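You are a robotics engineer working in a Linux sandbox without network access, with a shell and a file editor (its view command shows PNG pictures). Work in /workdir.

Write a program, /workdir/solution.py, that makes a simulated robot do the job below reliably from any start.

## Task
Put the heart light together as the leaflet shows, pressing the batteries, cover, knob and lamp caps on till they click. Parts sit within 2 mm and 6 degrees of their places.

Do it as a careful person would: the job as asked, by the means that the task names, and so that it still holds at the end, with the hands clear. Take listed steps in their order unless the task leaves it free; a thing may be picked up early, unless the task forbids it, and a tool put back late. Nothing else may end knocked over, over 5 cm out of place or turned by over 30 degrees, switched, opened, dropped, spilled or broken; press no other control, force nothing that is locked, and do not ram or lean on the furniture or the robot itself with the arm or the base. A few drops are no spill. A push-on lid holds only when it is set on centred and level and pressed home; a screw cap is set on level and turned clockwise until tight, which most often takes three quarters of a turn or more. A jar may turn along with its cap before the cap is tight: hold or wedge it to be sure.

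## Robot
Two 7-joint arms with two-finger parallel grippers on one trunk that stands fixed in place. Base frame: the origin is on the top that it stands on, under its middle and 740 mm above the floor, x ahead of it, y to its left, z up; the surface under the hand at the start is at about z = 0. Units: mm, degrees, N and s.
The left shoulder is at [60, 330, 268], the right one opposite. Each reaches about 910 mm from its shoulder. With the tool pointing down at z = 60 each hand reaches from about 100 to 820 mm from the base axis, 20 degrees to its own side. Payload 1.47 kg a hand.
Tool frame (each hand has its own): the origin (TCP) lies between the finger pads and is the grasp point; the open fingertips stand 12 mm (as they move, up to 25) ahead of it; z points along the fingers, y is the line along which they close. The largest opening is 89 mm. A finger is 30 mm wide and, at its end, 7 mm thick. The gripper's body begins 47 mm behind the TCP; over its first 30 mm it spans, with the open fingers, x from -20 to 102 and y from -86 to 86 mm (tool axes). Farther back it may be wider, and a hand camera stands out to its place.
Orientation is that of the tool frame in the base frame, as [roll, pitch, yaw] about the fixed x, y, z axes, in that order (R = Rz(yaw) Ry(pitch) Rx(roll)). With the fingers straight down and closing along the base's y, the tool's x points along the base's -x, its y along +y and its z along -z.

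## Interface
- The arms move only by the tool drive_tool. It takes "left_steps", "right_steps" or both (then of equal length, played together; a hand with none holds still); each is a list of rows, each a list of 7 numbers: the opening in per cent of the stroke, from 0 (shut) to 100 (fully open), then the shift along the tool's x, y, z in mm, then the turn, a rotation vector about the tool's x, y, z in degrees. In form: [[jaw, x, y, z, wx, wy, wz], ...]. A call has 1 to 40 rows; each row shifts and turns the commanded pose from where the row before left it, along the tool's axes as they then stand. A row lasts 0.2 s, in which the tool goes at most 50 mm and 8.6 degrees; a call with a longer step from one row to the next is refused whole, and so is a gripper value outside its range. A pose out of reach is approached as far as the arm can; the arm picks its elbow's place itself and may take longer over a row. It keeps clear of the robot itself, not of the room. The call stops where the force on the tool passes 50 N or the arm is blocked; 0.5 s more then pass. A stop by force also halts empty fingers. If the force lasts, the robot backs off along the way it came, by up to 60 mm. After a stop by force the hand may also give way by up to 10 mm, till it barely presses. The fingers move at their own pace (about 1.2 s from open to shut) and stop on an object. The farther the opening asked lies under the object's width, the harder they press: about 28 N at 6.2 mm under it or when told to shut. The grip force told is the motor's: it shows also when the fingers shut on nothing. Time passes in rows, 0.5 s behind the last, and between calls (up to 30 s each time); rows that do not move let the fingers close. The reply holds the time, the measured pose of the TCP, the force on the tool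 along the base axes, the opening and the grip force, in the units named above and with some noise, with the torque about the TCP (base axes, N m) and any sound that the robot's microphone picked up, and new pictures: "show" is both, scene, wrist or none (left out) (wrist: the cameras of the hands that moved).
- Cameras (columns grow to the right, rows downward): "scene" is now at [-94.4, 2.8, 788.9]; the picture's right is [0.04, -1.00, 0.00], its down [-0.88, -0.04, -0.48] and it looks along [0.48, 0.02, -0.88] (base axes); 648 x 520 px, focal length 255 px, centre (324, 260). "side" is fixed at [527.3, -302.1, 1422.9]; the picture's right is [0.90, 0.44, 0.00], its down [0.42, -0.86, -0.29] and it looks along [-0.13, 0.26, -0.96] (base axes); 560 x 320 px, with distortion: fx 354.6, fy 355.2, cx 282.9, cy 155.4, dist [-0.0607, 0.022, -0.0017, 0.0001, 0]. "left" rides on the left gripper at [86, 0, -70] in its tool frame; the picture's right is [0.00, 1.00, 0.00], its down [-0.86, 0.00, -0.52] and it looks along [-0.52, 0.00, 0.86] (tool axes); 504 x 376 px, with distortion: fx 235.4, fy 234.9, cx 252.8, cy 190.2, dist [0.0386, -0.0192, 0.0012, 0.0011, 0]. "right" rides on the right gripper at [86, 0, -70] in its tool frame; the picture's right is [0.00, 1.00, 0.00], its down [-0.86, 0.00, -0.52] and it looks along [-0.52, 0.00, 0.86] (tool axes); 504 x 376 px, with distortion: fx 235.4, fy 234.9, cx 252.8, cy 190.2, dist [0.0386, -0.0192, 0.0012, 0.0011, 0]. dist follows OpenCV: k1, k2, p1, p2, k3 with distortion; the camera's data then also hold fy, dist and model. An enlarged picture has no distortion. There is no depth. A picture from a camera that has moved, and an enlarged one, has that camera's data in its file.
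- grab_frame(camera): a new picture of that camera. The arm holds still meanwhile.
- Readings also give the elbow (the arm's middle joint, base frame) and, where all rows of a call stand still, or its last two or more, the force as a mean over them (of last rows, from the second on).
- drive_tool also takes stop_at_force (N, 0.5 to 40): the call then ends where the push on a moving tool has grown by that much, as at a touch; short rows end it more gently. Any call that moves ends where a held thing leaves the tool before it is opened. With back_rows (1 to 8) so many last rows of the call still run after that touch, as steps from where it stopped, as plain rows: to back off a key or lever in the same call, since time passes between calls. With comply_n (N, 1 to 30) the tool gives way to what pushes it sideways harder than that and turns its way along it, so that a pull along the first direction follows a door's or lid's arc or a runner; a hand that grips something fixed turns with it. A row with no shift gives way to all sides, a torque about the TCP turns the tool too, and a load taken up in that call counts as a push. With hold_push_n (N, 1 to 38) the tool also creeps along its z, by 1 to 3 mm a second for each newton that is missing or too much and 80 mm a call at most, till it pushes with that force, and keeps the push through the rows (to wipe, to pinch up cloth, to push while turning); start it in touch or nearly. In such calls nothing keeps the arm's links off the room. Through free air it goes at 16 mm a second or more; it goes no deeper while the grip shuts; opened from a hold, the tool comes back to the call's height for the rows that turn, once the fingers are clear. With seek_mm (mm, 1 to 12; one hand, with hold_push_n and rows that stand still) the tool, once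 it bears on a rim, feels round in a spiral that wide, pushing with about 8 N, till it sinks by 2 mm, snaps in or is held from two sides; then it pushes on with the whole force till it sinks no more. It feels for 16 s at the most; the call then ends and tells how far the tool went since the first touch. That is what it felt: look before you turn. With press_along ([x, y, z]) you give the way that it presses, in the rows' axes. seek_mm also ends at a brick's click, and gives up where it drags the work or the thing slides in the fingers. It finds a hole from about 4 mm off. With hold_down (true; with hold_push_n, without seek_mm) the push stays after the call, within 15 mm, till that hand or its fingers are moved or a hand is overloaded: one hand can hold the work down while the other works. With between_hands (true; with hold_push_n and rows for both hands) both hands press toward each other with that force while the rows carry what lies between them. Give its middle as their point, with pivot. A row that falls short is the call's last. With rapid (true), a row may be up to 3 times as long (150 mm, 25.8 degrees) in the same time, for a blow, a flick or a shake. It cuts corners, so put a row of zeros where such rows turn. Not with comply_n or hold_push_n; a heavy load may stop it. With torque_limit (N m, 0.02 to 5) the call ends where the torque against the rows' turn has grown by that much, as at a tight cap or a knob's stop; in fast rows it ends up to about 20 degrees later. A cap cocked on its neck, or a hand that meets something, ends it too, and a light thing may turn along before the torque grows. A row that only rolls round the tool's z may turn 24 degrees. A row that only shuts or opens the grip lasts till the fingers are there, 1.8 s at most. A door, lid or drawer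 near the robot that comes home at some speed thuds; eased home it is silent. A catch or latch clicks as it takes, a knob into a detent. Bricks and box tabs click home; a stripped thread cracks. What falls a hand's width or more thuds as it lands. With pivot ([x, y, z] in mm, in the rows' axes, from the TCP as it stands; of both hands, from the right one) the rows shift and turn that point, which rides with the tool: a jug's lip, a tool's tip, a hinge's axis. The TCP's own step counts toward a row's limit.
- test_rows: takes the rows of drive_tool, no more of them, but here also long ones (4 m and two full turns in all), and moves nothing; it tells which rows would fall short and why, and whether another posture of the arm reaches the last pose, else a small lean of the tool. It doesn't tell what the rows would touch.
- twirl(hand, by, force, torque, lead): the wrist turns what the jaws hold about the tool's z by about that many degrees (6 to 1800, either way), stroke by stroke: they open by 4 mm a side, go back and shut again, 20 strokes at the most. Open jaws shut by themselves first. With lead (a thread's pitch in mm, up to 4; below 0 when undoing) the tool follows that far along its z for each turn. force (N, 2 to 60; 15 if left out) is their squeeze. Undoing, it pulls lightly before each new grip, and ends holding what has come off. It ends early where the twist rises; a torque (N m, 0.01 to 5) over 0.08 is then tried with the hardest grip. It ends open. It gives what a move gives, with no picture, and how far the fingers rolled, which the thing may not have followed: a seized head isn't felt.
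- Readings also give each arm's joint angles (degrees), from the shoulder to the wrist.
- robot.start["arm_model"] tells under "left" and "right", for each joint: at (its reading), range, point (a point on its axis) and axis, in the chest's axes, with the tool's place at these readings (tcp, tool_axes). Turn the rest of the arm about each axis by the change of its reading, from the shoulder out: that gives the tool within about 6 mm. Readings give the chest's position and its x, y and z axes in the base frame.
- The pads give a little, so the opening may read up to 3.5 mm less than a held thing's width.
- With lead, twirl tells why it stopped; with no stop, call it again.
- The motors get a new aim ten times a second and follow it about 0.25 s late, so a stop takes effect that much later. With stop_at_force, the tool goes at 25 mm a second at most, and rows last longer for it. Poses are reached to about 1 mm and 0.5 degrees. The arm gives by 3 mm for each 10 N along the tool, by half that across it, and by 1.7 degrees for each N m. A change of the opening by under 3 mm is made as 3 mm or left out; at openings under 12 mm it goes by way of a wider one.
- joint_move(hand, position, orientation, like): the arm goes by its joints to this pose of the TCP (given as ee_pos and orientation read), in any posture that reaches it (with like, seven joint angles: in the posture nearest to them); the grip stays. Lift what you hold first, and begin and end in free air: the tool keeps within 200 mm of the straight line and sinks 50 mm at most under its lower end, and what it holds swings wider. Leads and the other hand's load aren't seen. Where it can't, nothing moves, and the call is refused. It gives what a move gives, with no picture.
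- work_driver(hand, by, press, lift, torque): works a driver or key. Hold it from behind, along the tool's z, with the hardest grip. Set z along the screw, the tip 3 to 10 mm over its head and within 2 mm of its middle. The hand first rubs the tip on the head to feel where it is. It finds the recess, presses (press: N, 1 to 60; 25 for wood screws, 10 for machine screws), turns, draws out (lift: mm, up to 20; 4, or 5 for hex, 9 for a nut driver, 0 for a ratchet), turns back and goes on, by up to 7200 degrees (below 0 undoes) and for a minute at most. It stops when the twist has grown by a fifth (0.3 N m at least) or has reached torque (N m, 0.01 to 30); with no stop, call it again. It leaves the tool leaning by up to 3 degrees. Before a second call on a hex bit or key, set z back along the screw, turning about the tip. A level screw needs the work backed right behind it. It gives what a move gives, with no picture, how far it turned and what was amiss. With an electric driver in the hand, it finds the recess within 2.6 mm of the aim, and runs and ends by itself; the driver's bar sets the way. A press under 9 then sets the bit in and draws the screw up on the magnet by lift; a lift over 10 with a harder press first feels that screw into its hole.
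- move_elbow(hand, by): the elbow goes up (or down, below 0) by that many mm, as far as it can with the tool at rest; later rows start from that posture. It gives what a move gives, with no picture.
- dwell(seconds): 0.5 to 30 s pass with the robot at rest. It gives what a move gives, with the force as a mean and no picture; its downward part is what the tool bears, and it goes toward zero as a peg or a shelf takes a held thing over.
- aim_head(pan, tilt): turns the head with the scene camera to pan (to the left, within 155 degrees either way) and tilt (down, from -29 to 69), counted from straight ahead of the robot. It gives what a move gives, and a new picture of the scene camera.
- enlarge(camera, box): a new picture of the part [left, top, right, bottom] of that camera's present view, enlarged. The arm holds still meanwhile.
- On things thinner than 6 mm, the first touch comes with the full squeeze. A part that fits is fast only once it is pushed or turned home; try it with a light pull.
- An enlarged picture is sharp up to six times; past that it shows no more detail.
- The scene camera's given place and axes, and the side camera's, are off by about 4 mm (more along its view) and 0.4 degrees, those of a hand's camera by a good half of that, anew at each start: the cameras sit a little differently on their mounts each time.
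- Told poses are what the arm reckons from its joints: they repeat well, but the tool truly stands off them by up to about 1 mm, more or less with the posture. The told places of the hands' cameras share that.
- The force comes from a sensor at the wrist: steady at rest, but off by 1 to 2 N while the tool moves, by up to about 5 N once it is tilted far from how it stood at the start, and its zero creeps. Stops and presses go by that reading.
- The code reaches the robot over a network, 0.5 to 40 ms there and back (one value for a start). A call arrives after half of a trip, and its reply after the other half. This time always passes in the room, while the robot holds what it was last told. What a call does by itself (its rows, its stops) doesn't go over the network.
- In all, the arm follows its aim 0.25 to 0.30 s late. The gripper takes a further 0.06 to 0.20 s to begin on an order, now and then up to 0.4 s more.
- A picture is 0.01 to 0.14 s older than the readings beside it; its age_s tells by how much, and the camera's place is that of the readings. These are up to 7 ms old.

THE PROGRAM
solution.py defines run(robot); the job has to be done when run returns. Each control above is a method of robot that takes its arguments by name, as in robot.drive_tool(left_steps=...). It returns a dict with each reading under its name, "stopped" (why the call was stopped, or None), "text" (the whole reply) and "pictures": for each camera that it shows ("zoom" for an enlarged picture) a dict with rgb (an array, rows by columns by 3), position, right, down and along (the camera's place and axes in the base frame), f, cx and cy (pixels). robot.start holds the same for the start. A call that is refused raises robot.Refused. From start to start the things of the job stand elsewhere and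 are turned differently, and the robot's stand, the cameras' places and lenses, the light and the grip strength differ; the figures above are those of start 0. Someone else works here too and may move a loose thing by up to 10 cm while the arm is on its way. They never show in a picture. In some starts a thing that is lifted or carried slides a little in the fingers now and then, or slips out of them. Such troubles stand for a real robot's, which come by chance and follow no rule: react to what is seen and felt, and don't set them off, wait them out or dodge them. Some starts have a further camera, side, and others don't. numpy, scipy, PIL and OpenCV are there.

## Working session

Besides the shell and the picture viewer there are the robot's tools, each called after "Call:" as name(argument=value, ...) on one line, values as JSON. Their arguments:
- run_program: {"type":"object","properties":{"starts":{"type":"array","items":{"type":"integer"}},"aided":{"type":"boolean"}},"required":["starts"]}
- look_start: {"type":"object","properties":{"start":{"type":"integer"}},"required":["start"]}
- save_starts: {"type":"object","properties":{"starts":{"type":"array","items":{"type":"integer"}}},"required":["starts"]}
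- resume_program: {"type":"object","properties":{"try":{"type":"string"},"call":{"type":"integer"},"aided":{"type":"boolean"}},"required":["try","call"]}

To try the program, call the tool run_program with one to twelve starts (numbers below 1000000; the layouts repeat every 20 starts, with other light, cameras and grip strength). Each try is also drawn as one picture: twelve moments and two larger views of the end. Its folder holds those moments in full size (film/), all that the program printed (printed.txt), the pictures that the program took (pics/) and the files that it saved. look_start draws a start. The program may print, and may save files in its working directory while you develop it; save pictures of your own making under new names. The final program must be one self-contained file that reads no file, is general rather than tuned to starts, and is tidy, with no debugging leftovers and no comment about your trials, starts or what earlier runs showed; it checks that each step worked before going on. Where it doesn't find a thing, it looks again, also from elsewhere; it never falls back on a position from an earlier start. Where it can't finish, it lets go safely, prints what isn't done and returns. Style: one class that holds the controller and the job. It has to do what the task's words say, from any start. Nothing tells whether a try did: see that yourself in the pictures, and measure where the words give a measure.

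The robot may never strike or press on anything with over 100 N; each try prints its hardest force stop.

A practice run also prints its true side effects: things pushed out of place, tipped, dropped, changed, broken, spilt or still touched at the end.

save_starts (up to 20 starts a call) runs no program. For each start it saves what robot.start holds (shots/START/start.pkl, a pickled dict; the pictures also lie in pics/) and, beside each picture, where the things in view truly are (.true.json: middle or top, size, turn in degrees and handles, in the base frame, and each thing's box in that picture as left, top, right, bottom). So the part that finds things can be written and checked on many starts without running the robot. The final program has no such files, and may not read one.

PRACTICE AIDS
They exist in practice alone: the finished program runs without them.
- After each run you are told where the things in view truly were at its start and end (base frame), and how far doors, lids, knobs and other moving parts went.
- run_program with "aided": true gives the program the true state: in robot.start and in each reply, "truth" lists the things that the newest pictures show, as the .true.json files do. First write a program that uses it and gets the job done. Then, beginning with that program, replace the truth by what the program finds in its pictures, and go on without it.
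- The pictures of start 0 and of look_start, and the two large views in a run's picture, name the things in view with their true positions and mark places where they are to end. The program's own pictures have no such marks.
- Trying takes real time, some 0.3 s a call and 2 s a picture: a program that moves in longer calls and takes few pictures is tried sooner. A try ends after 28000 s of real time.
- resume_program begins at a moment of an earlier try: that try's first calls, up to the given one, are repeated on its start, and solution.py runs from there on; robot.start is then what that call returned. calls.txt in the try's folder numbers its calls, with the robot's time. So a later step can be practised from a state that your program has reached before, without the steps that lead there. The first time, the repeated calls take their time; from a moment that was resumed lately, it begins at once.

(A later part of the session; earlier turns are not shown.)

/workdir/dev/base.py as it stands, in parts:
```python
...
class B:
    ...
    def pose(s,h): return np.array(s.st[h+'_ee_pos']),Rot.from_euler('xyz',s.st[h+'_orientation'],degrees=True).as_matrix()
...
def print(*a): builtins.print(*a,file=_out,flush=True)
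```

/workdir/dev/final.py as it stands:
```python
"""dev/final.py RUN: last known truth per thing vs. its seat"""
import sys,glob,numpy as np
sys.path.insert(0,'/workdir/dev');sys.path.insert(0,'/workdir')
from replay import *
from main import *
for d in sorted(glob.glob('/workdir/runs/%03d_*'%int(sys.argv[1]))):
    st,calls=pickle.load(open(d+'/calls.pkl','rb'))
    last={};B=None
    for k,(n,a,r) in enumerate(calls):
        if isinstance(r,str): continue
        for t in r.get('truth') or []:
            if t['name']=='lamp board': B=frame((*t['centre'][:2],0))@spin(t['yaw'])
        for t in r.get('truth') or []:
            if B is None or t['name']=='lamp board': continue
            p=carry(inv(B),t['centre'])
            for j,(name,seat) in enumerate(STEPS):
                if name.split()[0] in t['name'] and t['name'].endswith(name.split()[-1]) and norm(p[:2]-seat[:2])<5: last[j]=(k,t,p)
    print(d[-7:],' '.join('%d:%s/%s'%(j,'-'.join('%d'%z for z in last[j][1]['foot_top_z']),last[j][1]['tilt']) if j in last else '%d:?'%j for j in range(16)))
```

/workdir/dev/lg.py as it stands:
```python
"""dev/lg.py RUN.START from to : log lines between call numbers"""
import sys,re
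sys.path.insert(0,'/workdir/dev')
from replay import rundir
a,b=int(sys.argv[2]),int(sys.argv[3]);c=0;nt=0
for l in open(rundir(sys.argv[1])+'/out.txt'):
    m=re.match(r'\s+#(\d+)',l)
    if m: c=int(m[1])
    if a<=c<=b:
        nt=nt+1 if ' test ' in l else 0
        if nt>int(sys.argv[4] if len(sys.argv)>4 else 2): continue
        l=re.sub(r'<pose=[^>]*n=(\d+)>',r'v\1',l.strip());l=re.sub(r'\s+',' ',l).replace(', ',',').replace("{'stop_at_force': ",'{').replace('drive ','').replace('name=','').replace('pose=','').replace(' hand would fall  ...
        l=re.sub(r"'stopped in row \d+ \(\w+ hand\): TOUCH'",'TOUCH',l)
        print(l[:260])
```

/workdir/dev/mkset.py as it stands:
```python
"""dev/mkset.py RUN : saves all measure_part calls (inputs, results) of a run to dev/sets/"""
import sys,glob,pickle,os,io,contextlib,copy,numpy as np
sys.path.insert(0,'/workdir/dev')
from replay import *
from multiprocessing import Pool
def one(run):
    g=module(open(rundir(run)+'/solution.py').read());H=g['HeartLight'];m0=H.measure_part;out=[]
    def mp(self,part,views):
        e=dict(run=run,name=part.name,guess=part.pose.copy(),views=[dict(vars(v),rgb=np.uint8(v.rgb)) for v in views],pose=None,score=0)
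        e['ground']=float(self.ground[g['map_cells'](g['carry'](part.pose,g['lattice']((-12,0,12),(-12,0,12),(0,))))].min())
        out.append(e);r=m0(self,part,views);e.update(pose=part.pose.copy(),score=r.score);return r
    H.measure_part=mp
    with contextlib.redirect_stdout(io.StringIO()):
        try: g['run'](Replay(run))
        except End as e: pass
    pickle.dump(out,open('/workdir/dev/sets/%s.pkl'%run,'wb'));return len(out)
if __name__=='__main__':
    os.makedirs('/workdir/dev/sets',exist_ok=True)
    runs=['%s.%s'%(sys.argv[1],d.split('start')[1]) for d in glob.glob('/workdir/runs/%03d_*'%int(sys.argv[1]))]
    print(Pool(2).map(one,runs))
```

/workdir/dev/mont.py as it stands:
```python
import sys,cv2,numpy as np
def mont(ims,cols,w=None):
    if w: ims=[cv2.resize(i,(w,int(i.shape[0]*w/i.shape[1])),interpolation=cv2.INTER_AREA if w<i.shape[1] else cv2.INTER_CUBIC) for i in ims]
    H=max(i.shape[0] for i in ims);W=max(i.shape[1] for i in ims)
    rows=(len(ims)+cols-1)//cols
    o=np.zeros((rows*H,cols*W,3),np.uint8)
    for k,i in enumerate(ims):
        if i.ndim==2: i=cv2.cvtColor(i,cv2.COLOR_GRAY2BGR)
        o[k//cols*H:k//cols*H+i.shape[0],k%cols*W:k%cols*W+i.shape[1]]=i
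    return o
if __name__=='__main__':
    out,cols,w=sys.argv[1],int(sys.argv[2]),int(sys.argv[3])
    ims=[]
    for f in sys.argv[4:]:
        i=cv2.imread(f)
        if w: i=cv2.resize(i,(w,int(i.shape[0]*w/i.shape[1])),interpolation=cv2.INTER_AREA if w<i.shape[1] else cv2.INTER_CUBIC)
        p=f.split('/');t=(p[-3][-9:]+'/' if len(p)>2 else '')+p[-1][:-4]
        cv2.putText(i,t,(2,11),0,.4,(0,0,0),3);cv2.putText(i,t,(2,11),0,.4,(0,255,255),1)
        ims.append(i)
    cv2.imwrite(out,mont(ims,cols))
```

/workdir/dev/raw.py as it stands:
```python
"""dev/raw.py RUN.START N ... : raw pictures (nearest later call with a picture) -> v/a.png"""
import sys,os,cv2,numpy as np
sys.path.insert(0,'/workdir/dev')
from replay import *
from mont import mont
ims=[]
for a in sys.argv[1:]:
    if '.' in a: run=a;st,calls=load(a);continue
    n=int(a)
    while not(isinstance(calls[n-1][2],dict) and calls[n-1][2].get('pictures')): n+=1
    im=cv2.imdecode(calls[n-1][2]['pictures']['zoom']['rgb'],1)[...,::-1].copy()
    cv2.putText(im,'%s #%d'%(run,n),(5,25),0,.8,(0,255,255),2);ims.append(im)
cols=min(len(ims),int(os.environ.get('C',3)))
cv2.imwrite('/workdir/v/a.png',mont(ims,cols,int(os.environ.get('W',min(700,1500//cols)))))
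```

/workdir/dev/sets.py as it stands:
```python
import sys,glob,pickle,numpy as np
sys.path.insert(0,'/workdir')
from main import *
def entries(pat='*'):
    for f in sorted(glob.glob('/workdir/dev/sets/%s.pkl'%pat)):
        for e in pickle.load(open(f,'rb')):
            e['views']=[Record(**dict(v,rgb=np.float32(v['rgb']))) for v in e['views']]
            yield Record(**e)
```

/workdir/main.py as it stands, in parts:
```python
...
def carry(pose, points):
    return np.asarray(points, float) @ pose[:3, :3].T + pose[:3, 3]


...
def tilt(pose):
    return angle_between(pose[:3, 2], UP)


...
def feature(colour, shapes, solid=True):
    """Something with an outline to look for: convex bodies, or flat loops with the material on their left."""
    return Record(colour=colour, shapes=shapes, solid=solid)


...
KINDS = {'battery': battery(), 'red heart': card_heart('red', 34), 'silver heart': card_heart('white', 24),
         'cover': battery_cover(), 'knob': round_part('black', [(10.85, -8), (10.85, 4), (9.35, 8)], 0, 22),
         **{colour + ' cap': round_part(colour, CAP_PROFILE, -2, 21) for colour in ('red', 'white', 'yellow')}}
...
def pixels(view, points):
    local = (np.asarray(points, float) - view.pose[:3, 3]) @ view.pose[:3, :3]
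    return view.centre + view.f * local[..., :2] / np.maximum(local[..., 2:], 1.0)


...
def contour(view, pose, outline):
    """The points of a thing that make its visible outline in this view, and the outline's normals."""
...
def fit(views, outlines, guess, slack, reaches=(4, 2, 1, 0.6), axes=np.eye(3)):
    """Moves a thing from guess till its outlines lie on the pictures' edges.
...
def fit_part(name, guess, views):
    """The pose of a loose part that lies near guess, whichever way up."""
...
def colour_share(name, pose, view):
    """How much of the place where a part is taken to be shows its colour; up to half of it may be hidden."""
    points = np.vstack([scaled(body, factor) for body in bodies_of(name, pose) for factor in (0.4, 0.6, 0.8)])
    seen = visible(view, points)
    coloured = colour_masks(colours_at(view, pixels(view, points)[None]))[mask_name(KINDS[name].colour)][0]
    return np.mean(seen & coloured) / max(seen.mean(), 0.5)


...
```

View /workdir/v/a.png

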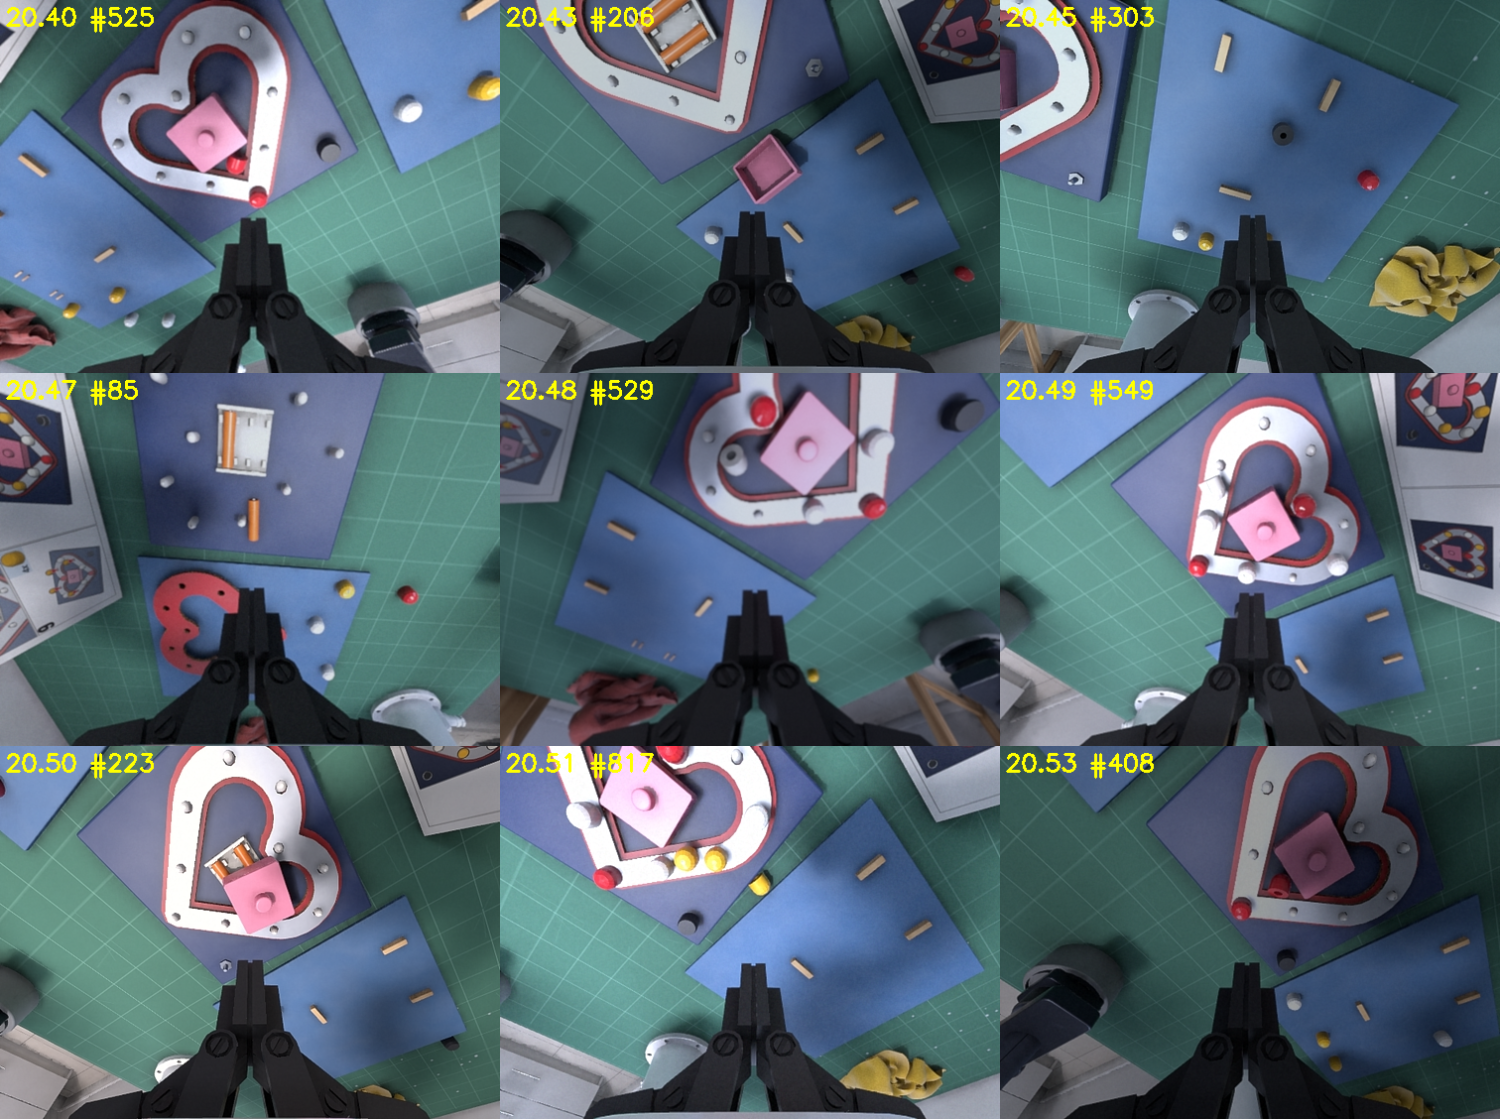

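```bash
cd /workdir; for s in 45 48 49; do echo "== $s"; awk '/DROP /{buf=""} /\* find |\* measure_part|! measure_part|! pick the|\* set_aside|\* pick/{buf=buf"\n"$0} END{print buf}' runs/020_start$s/out.txt | sed 's/<pose=[^>]*n=\([0-9]*\)>/v\1/g; s/name=//; s/pose=//g; s/\[[-0-9.]*, [-0-9.]*, [0-9.]*\]//; s/measure_part <[^>]*>/mp/; s/ ! measure_part.*/ X/' | tr -s ' ' | tr '\n' ';' | cut -c1-2300; echo; done; python3 dev/final.py 20 | cut -c1-250
```

```text
== 45
; * find knob -> <knob [ 445.2 -394.43 14. ] h90.0 t0.0>; * mp [v315] -> <[ 443.44 -399.18 14.33] h177.7 t177.2 score=0.95>; * mp [v315, v318] -> <[ 443.33 -399.3 14.05] h-139.1 t178.1 score=0.85>; * mp [v315, v318, v321] -> <[ 443.32 -399.29 14.06] h178.1 t179.1 score=0.84>; * mp [v315, v318, v321 ..4] -> <[ 443.8 -399.77 13.74] h163.8 t179.8 score=0.93>; * pick <knob [ 443.8 -399.77 14.04] h30.5 t179.8> -> True; * set_aside -> None; * find knob -> <knob [229.67 -50.36 13.03] h79.8 t136.2>; * mp [v344] -> <[235. -36.38 8.84] h178.8 t179.9 score=0.77>; X; * find knob -> <knob [235.25 -40.03 8. ] h90.0 t0.0>; * mp [v354] -> <[235.39 -37.12 9.36] h180.0 t176.6 score=0.98>; X; * find knob -> <knob [499.82 90.38 14. ] h180.0 t0.0>; X; * find knob -> <knob [364.16 138.72 14. ] h90.0 t0.0>; X; * find knob -> <knob [499.58 200.36 14. ] h180.0 t0.0>; X; * find knob -> <knob [364.93 138.25 14. ] h90.0 t0.0>; X; * find knob -> <knob [499.6 199.72 14. ] h3.6 t0.0>; X; * find knob -> <knob [ 357.84 -375.58 14. ] h90.0 t0.0>; X; * find knob -> <knob [233.16 -37.44 8. ] h180.0 t0.0>; * mp [v532] -> <[234.07 -36.12 9.02] h-179.7 t174.9 score=0.78>; * mp [v532, v537] -> <[234.29 -36.42 8.56] h178.9 t173.5 score=0.73>; * mp [v532, v537, v540] -> <[234.54 -37.03 7.91] h-179.2 t178.5 score=0.83>; * mp [v532, v537, v540 ..4] ->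 <[234.61 -37.14 7.56] h-179.4 t178.4 score=0.85>; * pick <knob [234.61 -37.14 8.25] h113.1 t178.4> -> True; * set_aside -> None; * find knob -> <knob [169.81 -30.49 15.33] h-99.7 t121.7>; X; * find knob -> <knob [166.44 -12.33 8. ] h180.0 t0.0>; * mp [v574] -> <[168.4 -19.3 10.41] h-128.8 t85.8 score=0.98>; X; * find knob -> <knob [168.56 -11.75 8. ] h180.0 t0.0>; * mp [v590] -> <[168.39 -19.04 10.14] h-131.4 t85.8 score=0.97>; X; * find knob -> <knob [499.83 91.28 14. ] h180.0 t0.0>; X; * find knob -> <knob [225.2 218.31 14. ] h143.1 t0.0>; X; * find knob -> <knob [391.25 293.12 14. ] h180.0 t0.0>; X; * find knob -> <knob [364.33 139.79 14. ] h92.2 t0.0>; X; * find knob -> <knob [498.83 92.28 14. ] h180.0 t0.0>; X; * find knob -> <knob [499.12 200.94 14. ] h4.1 t0.0>; X;

== 48
; * find white cap -> <white cap [492.34 232.27 16. ] h180.0 t0.0>; X; * find white cap -> <white cap [482.93 245.38 16. ] h90.0 t0.0>; X; * find white cap -> <white cap [357.98 189.7 16. ] h90.0 t0.0>; X; * find white cap -> <white cap [347.86 343.31 16. ] h180.0 t0.0>; X; * find white cap -> <white cap [494.18 136.13 16. ] h180.0 t0.0>; X; * find white cap -> <white cap [358.82 190.08 16. ] h90.0 t0.0>; X; * find white cap -> <white cap [494.7 135.22 16. ] h180.0 t0.0>; X; * find white cap -> <white cap [347.77 342.82 16. ] h180.0 t0.0>; X; * find white cap -> <white cap [429.12 -17.63 32. ] h125.5 t0.0>; * mp [v665] -> <[428.22 -16.59 33.73] h-178.9 t75.4 score=0.79>; * mp [v665, v668] -> <[430.85 -17.46 37.21] h-91.0 t24.8 score=0.55>; * mp [v665, v668, v671] -> <[429.02 -15.64 33.13] h-29.6 t124.1 score=0.93>; ! pick the fingers met something on their way down; * find white cap -> <white cap [429.87 -15.91 32. ] h90.0 t0.0>; * mp [v683] -> <[429.2 -14.76 31.79] h0.0 t0.0 score=0.76>; * mp [v683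, v689] -> <[428.81 -14.59 31.18] h-11.7 t99.9 score=0.61>; * mp [v683, v689, v692] -> <[428.77 -14.55 31.49] h-5.4 t103.0 score=0.54>; ! pick the fingers met something on their way down; * find white cap -> <white cap [ 492.07 -262.28 16. ] h180.0 t0.0>; X; * find white cap -> <white cap [ 360.06 -324.85 16. ] h90.0 t0.0>; X; * find white cap -> <white cap [ 492.52 -261.56 16. ] h180.0 t0.0>; X; * find white cap -> <white cap [ 359.13 -324.79 16. ] h90.0 t0.0>; X; * find white cap -> <white cap [482.92 245.87 16. ] h180.0 t0.0>; X; * find white cap -> <white cap [482.43 244.88 16. ] h180.0 t0.0>; X; * find white cap -> <white cap [357.89 189.15 16. ] h90.0 t0.0>; X; * find white cap -> <white cap [347.78 342.32 16. ] h180.0 t0.0>; X; * find white cap -> <white cap [494.24 135.21 16. ] h180.0 t0.0>; X;

== 49
; * find white cap -> <white cap [ 627.17 -332.22 10. ] h135.0 t0.0>; X; * find white cap -> <white cap [347.19 189.33 16. ] h90.0 t0.0>; X; * find white cap -> <white cap [ 361.15 -322.66 16. ] h90.0 t0.0>; X; * find white cap -> <white cap [ 335.59 -176.68 32. ] h180.0 t0.0>; X; * find white cap -> <white cap [ 490. -265.2 16. ] h180.0 t0.0>; X; * find white cap -> <white cap [319.43 -86.8 32. ] h116.6 t0.0>; X; * find white cap -> <white cap [ 481.96 -368.48 16. ] h180.0 t0.0>; X; * find white cap -> <white cap [ 358.74 -313.28 16. ] h116.6 t0.0>; X; * find white cap -> <white cap [ 334.18 -176.26 32. ] h180.0 t0.0>; X; * find white cap -> <white cap [ 489.95 -265.18 16. ] h180.0 t0.0>; X; * find white cap -> <white cap [320.81 -84.84 32. ] h90.0 t0.0>; X; * find white cap -> <white cap [386.18 17.29 32. ] h90.0 t0.0>; X; * find white cap -> <white cap [493.02 123.25 16. ] h180.0 t0.0>; X; * find white cap -> <white cap [383.88 18.23 32. ] h45.0 t0.0>; X; * find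 white cap -> <white cap [344.94 327.49 16. ] h180.0 t0.0>; X; * find white cap -> <white cap [486.59 233.38 16. ] h180.0 t0.0>; X; * find white cap -> <white cap [405.4 336.76 16. ] h180.0 t0.0>; X; * find white cap -> <white cap [343.75 338.09 16. ] h180.0 t0.0>; X; * find white cap -> <white cap [401.59 339.12 16. ] h180.0 t0.0>; X; * find white cap -> <white cap [358.41 189.53 16. ] h90.0 t0.0>; X; * find white cap -> <white cap [338.97 348.63 16. ] h180.0 t0.0>; X; * find white cap -> <white cap [494.69 244.48 16. ] h180.0 t0.0>; X; * find white cap -> <white cap [454.25 -86.97 32. ] h90.0 t0.0>; X;

start40 0:25-38/17 1:25-38/111 2:22-27/0 3:27-32/0 4:22-52/0 5:25-41/0 6:33-53/0 7:? 8:? 9:? 10:? 11:? 12:? 13:? 14:? 15:?
start43 0:24-39/45 1:25-37/9 2:22-27/0 3:27-32/0 4:42-72/180 5:? 6:? 7:? 8:? 9:? 10:? 11:? 12:? 13:? 14:? 15:?
start44 0:26-38/3 1:25-37/7 2:22-27/0 3:27-32/0 4:22-52/0 5:25-41/0 6:33-53/0 7:33-53/0 8:33-53/0 9:33-53/0 10:33-53/0 11:33-53/0 12:? 13:33-53/0 14:33-53/0 15:33-53/0
start45 0:24-38/25 1:24-39/45 2:22-27/0 3:27-32/0 4:22-52/0 5:? 6:? 7:? 8:? 9:? 10:? 11:? 12:? 13:? 14:? 15:?
start47 0:26-37/2 1:? 2:? 3:? 4:? 5:? 6:? 7:? 8:? 9:? 10:? 11:? 12:? 13:? 14:? 15:?
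start48 0:27-38/3 1:25-38/79 2:22-27/0 3:27-32/0 4:22-52/0 5:25-41/0 6:33-53/0 7:33-53/0 8:33-53/0 9:33-53/0 10:33-53/0 11:? 12:? 13:? 14:? 15:?
start49 0:24-39/33 1:24-39/54 2:22-27/0 3:27-32/0 4:22-52/0 5:25-41/0 6:33-53/0 7:33-53/0 8:33-53/0 9:33-53/0 10:33-53/0 11:? 12:? 13:? 14:? 15:?
start50 0:24-38/27 1:24-38/63 2:22-27/0 3:27-32/0 4:? 5:? 6:? 7:? 8:? 9:? 10:? 11:? 12:? 13:? 14:? 15:?
start51 0:25-38/162 1:25-38/167 2:22-27/0 3:27-32/0 4:22-52/0 5:25-41/0 6:33-53/0 7:33-53/0 8:33-53/0 9:33-53/0 10:33-53/0 11:33-53/0 12:33-53/0 13:? 14:33-53/0 15:?
start52 0:25-38/16 1:25-40/54 2:22-27/0 3:27-32/0 4:22-52/0 5:25-41/0 6:33-53/0 7:33-53/0 8:33-53/0 9:33-53/0 10:33-53/0 11:33-53/0 12:33-53/0 13:? 14:33-53/0 15:33-53/0
start53 0:24-39/117 1:25-37/9 2:22-27/0 3:27-32/0 4:22-52/0 5:25-41/0 6:33-53/0 7:? 8:? 9:? 10:? 11:? 12:? 13:? 14:? 15:?
start66 0:25-38/168 1:24-39/121 2:22-27/0 3:27-32/0 4:22-52/0 5:25-41/0 6:33-53/0 7:33-53/0 8:33-53/0 9:33-53/0 10:33-53/0 11:33-53/0 12:33-53/0 13:33-53/0 14:? 15:33-53/0
```

```bash
cd /workdir; python3 dev/show.py 20.45 348 357 578 594 20.48 665 668 671 689
```

```text
bash:  7286 Killed                     python3 dev/show.py 20.45 348 357 578 594 20.48 665 668 671 689
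```

View /workdir/v/a.png

```text
The path /workdir/v/a.png does not exist. Please provide a valid path.
```

```bash
cd /workdir; (nohup python3 dev/mkset.py 20 > /tmp/mk20.txt 2>&1 &) ; python3 dev/lg.py 20.45 344 350 0 | cut -c1-180;  python3 dev/lg.py 20.45 574 582 0 | cut -c1-180
```

```text
#346 457.9 l [222.3,9.4,47.1] [180.0,-54.9,-74.3] F [-0.6,-0.2,0.8] w 38.1 0.0 q [8,-3,49,167,157,42,-170]
! measure_part it is not where it was seen
! pick it is not where it was seen
#348 460.0 l [215.2,34.4,64.5] [-179.9,-54.9,-74.4] F [-0.7,-0.3,0.7] w 38.1 0.0 q [25,-14,34,173,153,40,-161]
* take_stock v349 knob -> None
loose knob(235,-40) yellow(176,45) yellow(269,-359) white(268,-322) red(424,-518) yellow(291,-440) white(240,-472) red(255,151) white(179,104) white(225,224) yellow(231,282)
* find knob [88,-77.80,32.70] -> <knob [235.25 -40.03 8. ] h90.0 t0.0>
* choose_grasp <knob [235.25 -40.03 8. ] h90.0 t0.0> [88,-77.80,32.70] -> <tool=[235.25 -40.03 28.96] h-90.0 t180.0 direct=True cost=1.17 hand=left>
#576 717.1 l [351.2,574.0,349.7] [-179.8,-0.1,40.2] F [-0.1,0.8,0.1] w 38.1 0.1 q [-152,34,130,114,-25,89,24]
#577 718.1 move_ l [351.3,573.9,349.5] [-179.7,-0.1,40.1] F [-0.1,0.5,0.3] w 38.1 0.1 q [-165,27,138,115,-18,86,17]
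* choose_grasp <knob [168.4 -19.3 11.4] h81.1 t85.8> [88,-77.80,32.70] -> <tool=[172.35 -26.57 30.66] h-104.8 t156.8 direct=False cost=101.27 hand=left>
#580 723.8 l [179.2,-40.4,67.2] [164.2,17.3,-104.9] F [0.3,1.1,0.5] w 38.1 0.0 q [-81,-19,150,122,13,64,-42]
! measure_part it is not where it was seen
! pick it is not where it was seen
#582 725.0 l [182.3,-44.9,79.5] [164.2,17.2,-104.9] F [0.4,0.9,0.2] w 38.1 0.0 q [-80,-18,149,121,13,67,-42]
```

```bash
cd /workdir; free -m; pgrep -fa mkset; cat /tmp/mk20.txt; ls dev/sets | grep '^20'; python3 dev/raw.py 20.45 344 347 357 574 581 20.48 665 668 671 689
```

```text
               total        used        free      shared  buff/cache   available
Mem:            3984         304        3206          13         700        3680
Swap:              0           0           0
[66, 97, 67, 73, 65, 18, 40, 55, 29, 8, 76, 61]
20.40.pkl
20.43.pkl
20.44.pkl
20.45.pkl
20.47.pkl
20.48.pkl
20.49.pkl
20.50.pkl
20.51.pkl
20.52.pkl
20.53.pkl
20.66.pkl
```

View /workdir/v/a.png

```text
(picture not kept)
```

```bash
cd /workdir; cat > dev/fits.py <<'E'
"""dev/fits.py PATTERN NAME from to : current fit on recorded sets; draws into v/a.png"""
import sys,time;sys.path.insert(0,'/workdir/dev')
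from sets import *
from mont import mont
np.set_printoptions(precision=1,suppress=True,linewidth=200)
ims=[]
for e in entries(sys.argv[1]):
    if not e.name.startswith(sys.argv[2]) or not int(sys.argv[3])<=e.views[-1].n<=int(sys.argv[4]): continue
    f=fit_part(e.name,e.guess,e.views)
    if not f.score: print(e.run,e.views[-1].n,'none');continue
    print(e.run,e.views[-1].n,len(e.views),'old %.2f new %.2f col'%(e.score,f.score),[round(float(colour_share(e.name,f.pose,v)),2) for v in e.views],f.pose[:3,3],round(tilt(f.pose)))
    v=e.views[-1];im=np.uint8(v.rgb[...,::-1]).copy()
    for u in pixels(v,carry(f.pose,contour(v,f.pose,KINDS[e.name].outline)[0])): cv2.circle(im,tuple(np.int32(u)),2,(0,255,0),-1)
    cv2.putText(im,'%s #%d'%(e.run,v.n),(5,25),0,.8,(0,255,255),2);ims.append(im)
if ims: cv2.imwrite('/workdir/v/a.png',mont(ims[:15],min(5,len(ims)),300))
E
python3 dev/fits.py 20.45 knob 340 600
```

```text
20.45 344 1 old 0.77 new 0.77 col [0.66] [235.  -36.4   8.8] 180
20.45 347 2 old 0.00 new 0.82 col [0.66, 0.86] [234.4 -36.8   8.1] 179
20.45 354 1 old 0.98 new 0.98 col [0.73] [235.4 -37.1   9.4] 177
20.45 357 2 old 0.00 new 0.79 col [0.73, 0.87] [234.7 -36.8   8.2] 179
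20.45 373 1 old 0.00 new 0.25 col [0.54] [504.   88.9  17.4] 23
20.45 394 1 old 0.00 new 0.23 col [0.56] [362.  139.1  17.8] 93
20.45 404 1 old 0.00 new 0.42 col [0.33] [503.8 202.9  17.6] 104
20.45 414 1 old 0.00 new 0.27 col [0.33] [370.  138.7  16.9] 113
20.45 434 1 old 0.00 new 0.29 col [0.38] [502.5 201.1  17.4] 98
20.45 471 1 old 0.00 new 0.28 col [0.67] [ 352.7 -375.9   17.4] 105
20.45 532 1 old 0.78 new 0.78 col [0.72] [234.1 -36.1   9. ] 175
20.45 537 2 old 0.73 new 0.73 col [0.73, 0.84] [234.3 -36.4   8.6] 173
20.45 540 3 old 0.83 new 0.83 col [0.73, 0.86, 0.95] [234.5 -37.    7.9] 178
20.45 543 4 old 0.85 new 0.85 col [0.72, 0.86, 0.93, 0.44] [234.6 -37.1   7.6] 178
20.45 564 1 old 0.00 new 0.62 col [0.35] [172.3 -24.5  14.3] 85
20.45 574 1 old 0.98 new 0.98 col [0.81] [168.4 -19.3  10.4] 86
20.45 581 2 old 0.00 new 0.90 col [0.81, 0.25] [168.7 -19.2  10.1] 86
20.45 590 1 old 0.97 new 0.97 col [0.81] [168.4 -19.   10.1] 86
20.45 597 2 old 0.00 new 0.89 col [0.82, 0.24] [168.6 -19.   10.1] 86
```

```bash
cd /workdir; cat > /tmp/e.py <<'E'
import sys,time;sys.path.insert(0,'/workdir/dev')
from sets import *
o={}
for pat in sys.argv[1:]:
  for e in entries(pat):
    if e.name!='cover' or e.pose is None: continue
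    h=fit(e.views,[feature('pink',KINDS['cover'].bodies[1:])],e.pose,(1,1,.3,.1,.1,.1),(1.5,1)).score
    o.setdefault(e.run,[]).append('%d:%.2f%s'%(len(e.views),h,'(t%d)'%tilt(e.pose) if tilt(e.pose)>10 else ''))
for k,v in o.items(): print(k,' '.join(v[:12]))
E
python3 /tmp/e.py '20.*' '17.*' '16.*' | tr '\n' '|'; python3 dev/lg.py 20.48 671 676 0 | cut -c1-200
```

```text
20.40 1:0.51 2:0.53 1:0.11(t11) 1:0.08(t13) 2:0.46(t12) 3:0.32(t12)|20.43 1:0.77 2:0.62 1:0.01 2:0.02(t70) 3:0.00(t42) 4:0.01(t43) 1:0.23(t92) 2:0.11(t92) 1:0.00 2:0.02 1:0.00 2:0.00|20.44 1:0.53 2:0.51 1:0.18(t75) 2:0.29(t83) 1:0.14(t74) 2:0.56(t72) 1:0.34 2:0.37|20.45 1:0.57 2:0.56|20.48 1:0.45 2:0.42 1:0.03 2:0.48 3:0.50|20.49 1:0.48 2:0.57|20.50 1:0.51 2:0.49|20.51 1:0.78 1:0.56 2:0.50 1:0.09 2:0.06 3:0.09(t10) 4:0.57|20.52 1:0.49 2:0.47|20.53 1:0.77 2:0.68 1:0.46 2:0.42|20.66 1:0.74 2:0.75|17.20 1:0.61 2:0.58|17.21 1:0.49 2:0.52|17.22 1:0.18 2:0.32|17.23 1:0.76 2:0.67|17.25 1:0.49 2:0.45|17.26 1:0.72 2:0.06|17.28 1:0.38 2:0.40|17.29 1:0.10 2:0.05 1:0.06 2:0.06 3:0.62 4:0.63|17.30 1:0.39 2:0.52|17.34 1:0.72 2:0.60|17.37 1:0.68 2:0.63|17.39 1:0.79 2:0.65|16.11 1:0.78 2:0.78|16.12 1:0.42 2:0.47|16.13 1:0.76 2:0.56|16.14 1:0.46 2:0.39|16.15 1:0.77 2:0.77|16.16 1:0.49 2:0.55|16.17 1:0.78 2:0.70|16.18 1:0.49 2:0.52|16.19 1:0.50 2:0.45|16.2 1:0.79 2:0.70|16.4 1:0.46 2:0.35|16.9 1:0.47 2:0.53|#673 885.7 l {6} [417.3,-22.5,80.7] [-166.6,-24.4,-27.5] F [0.1,-0.4,0.3] w 28.1 0.0 q [25,14,23,131,-60,30,75]
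#674 887.4 l {5} [422.0,-22.0,74.3] [-166.6,-24.4,-27.3] F [0.3,-0.5,0.9] w 28.1 0.0 q [25,15,22,130,-61,30,76] [TOUCH]
! pick the fingers met something on their way down
#675 888.6 l [409.7,-21.7,94.2] [-166.6,-24.4,-27.4] F [0.0,-0.2,0.1] w 28.1 0.0 q [25,11,24,132,-57,31,73]
```

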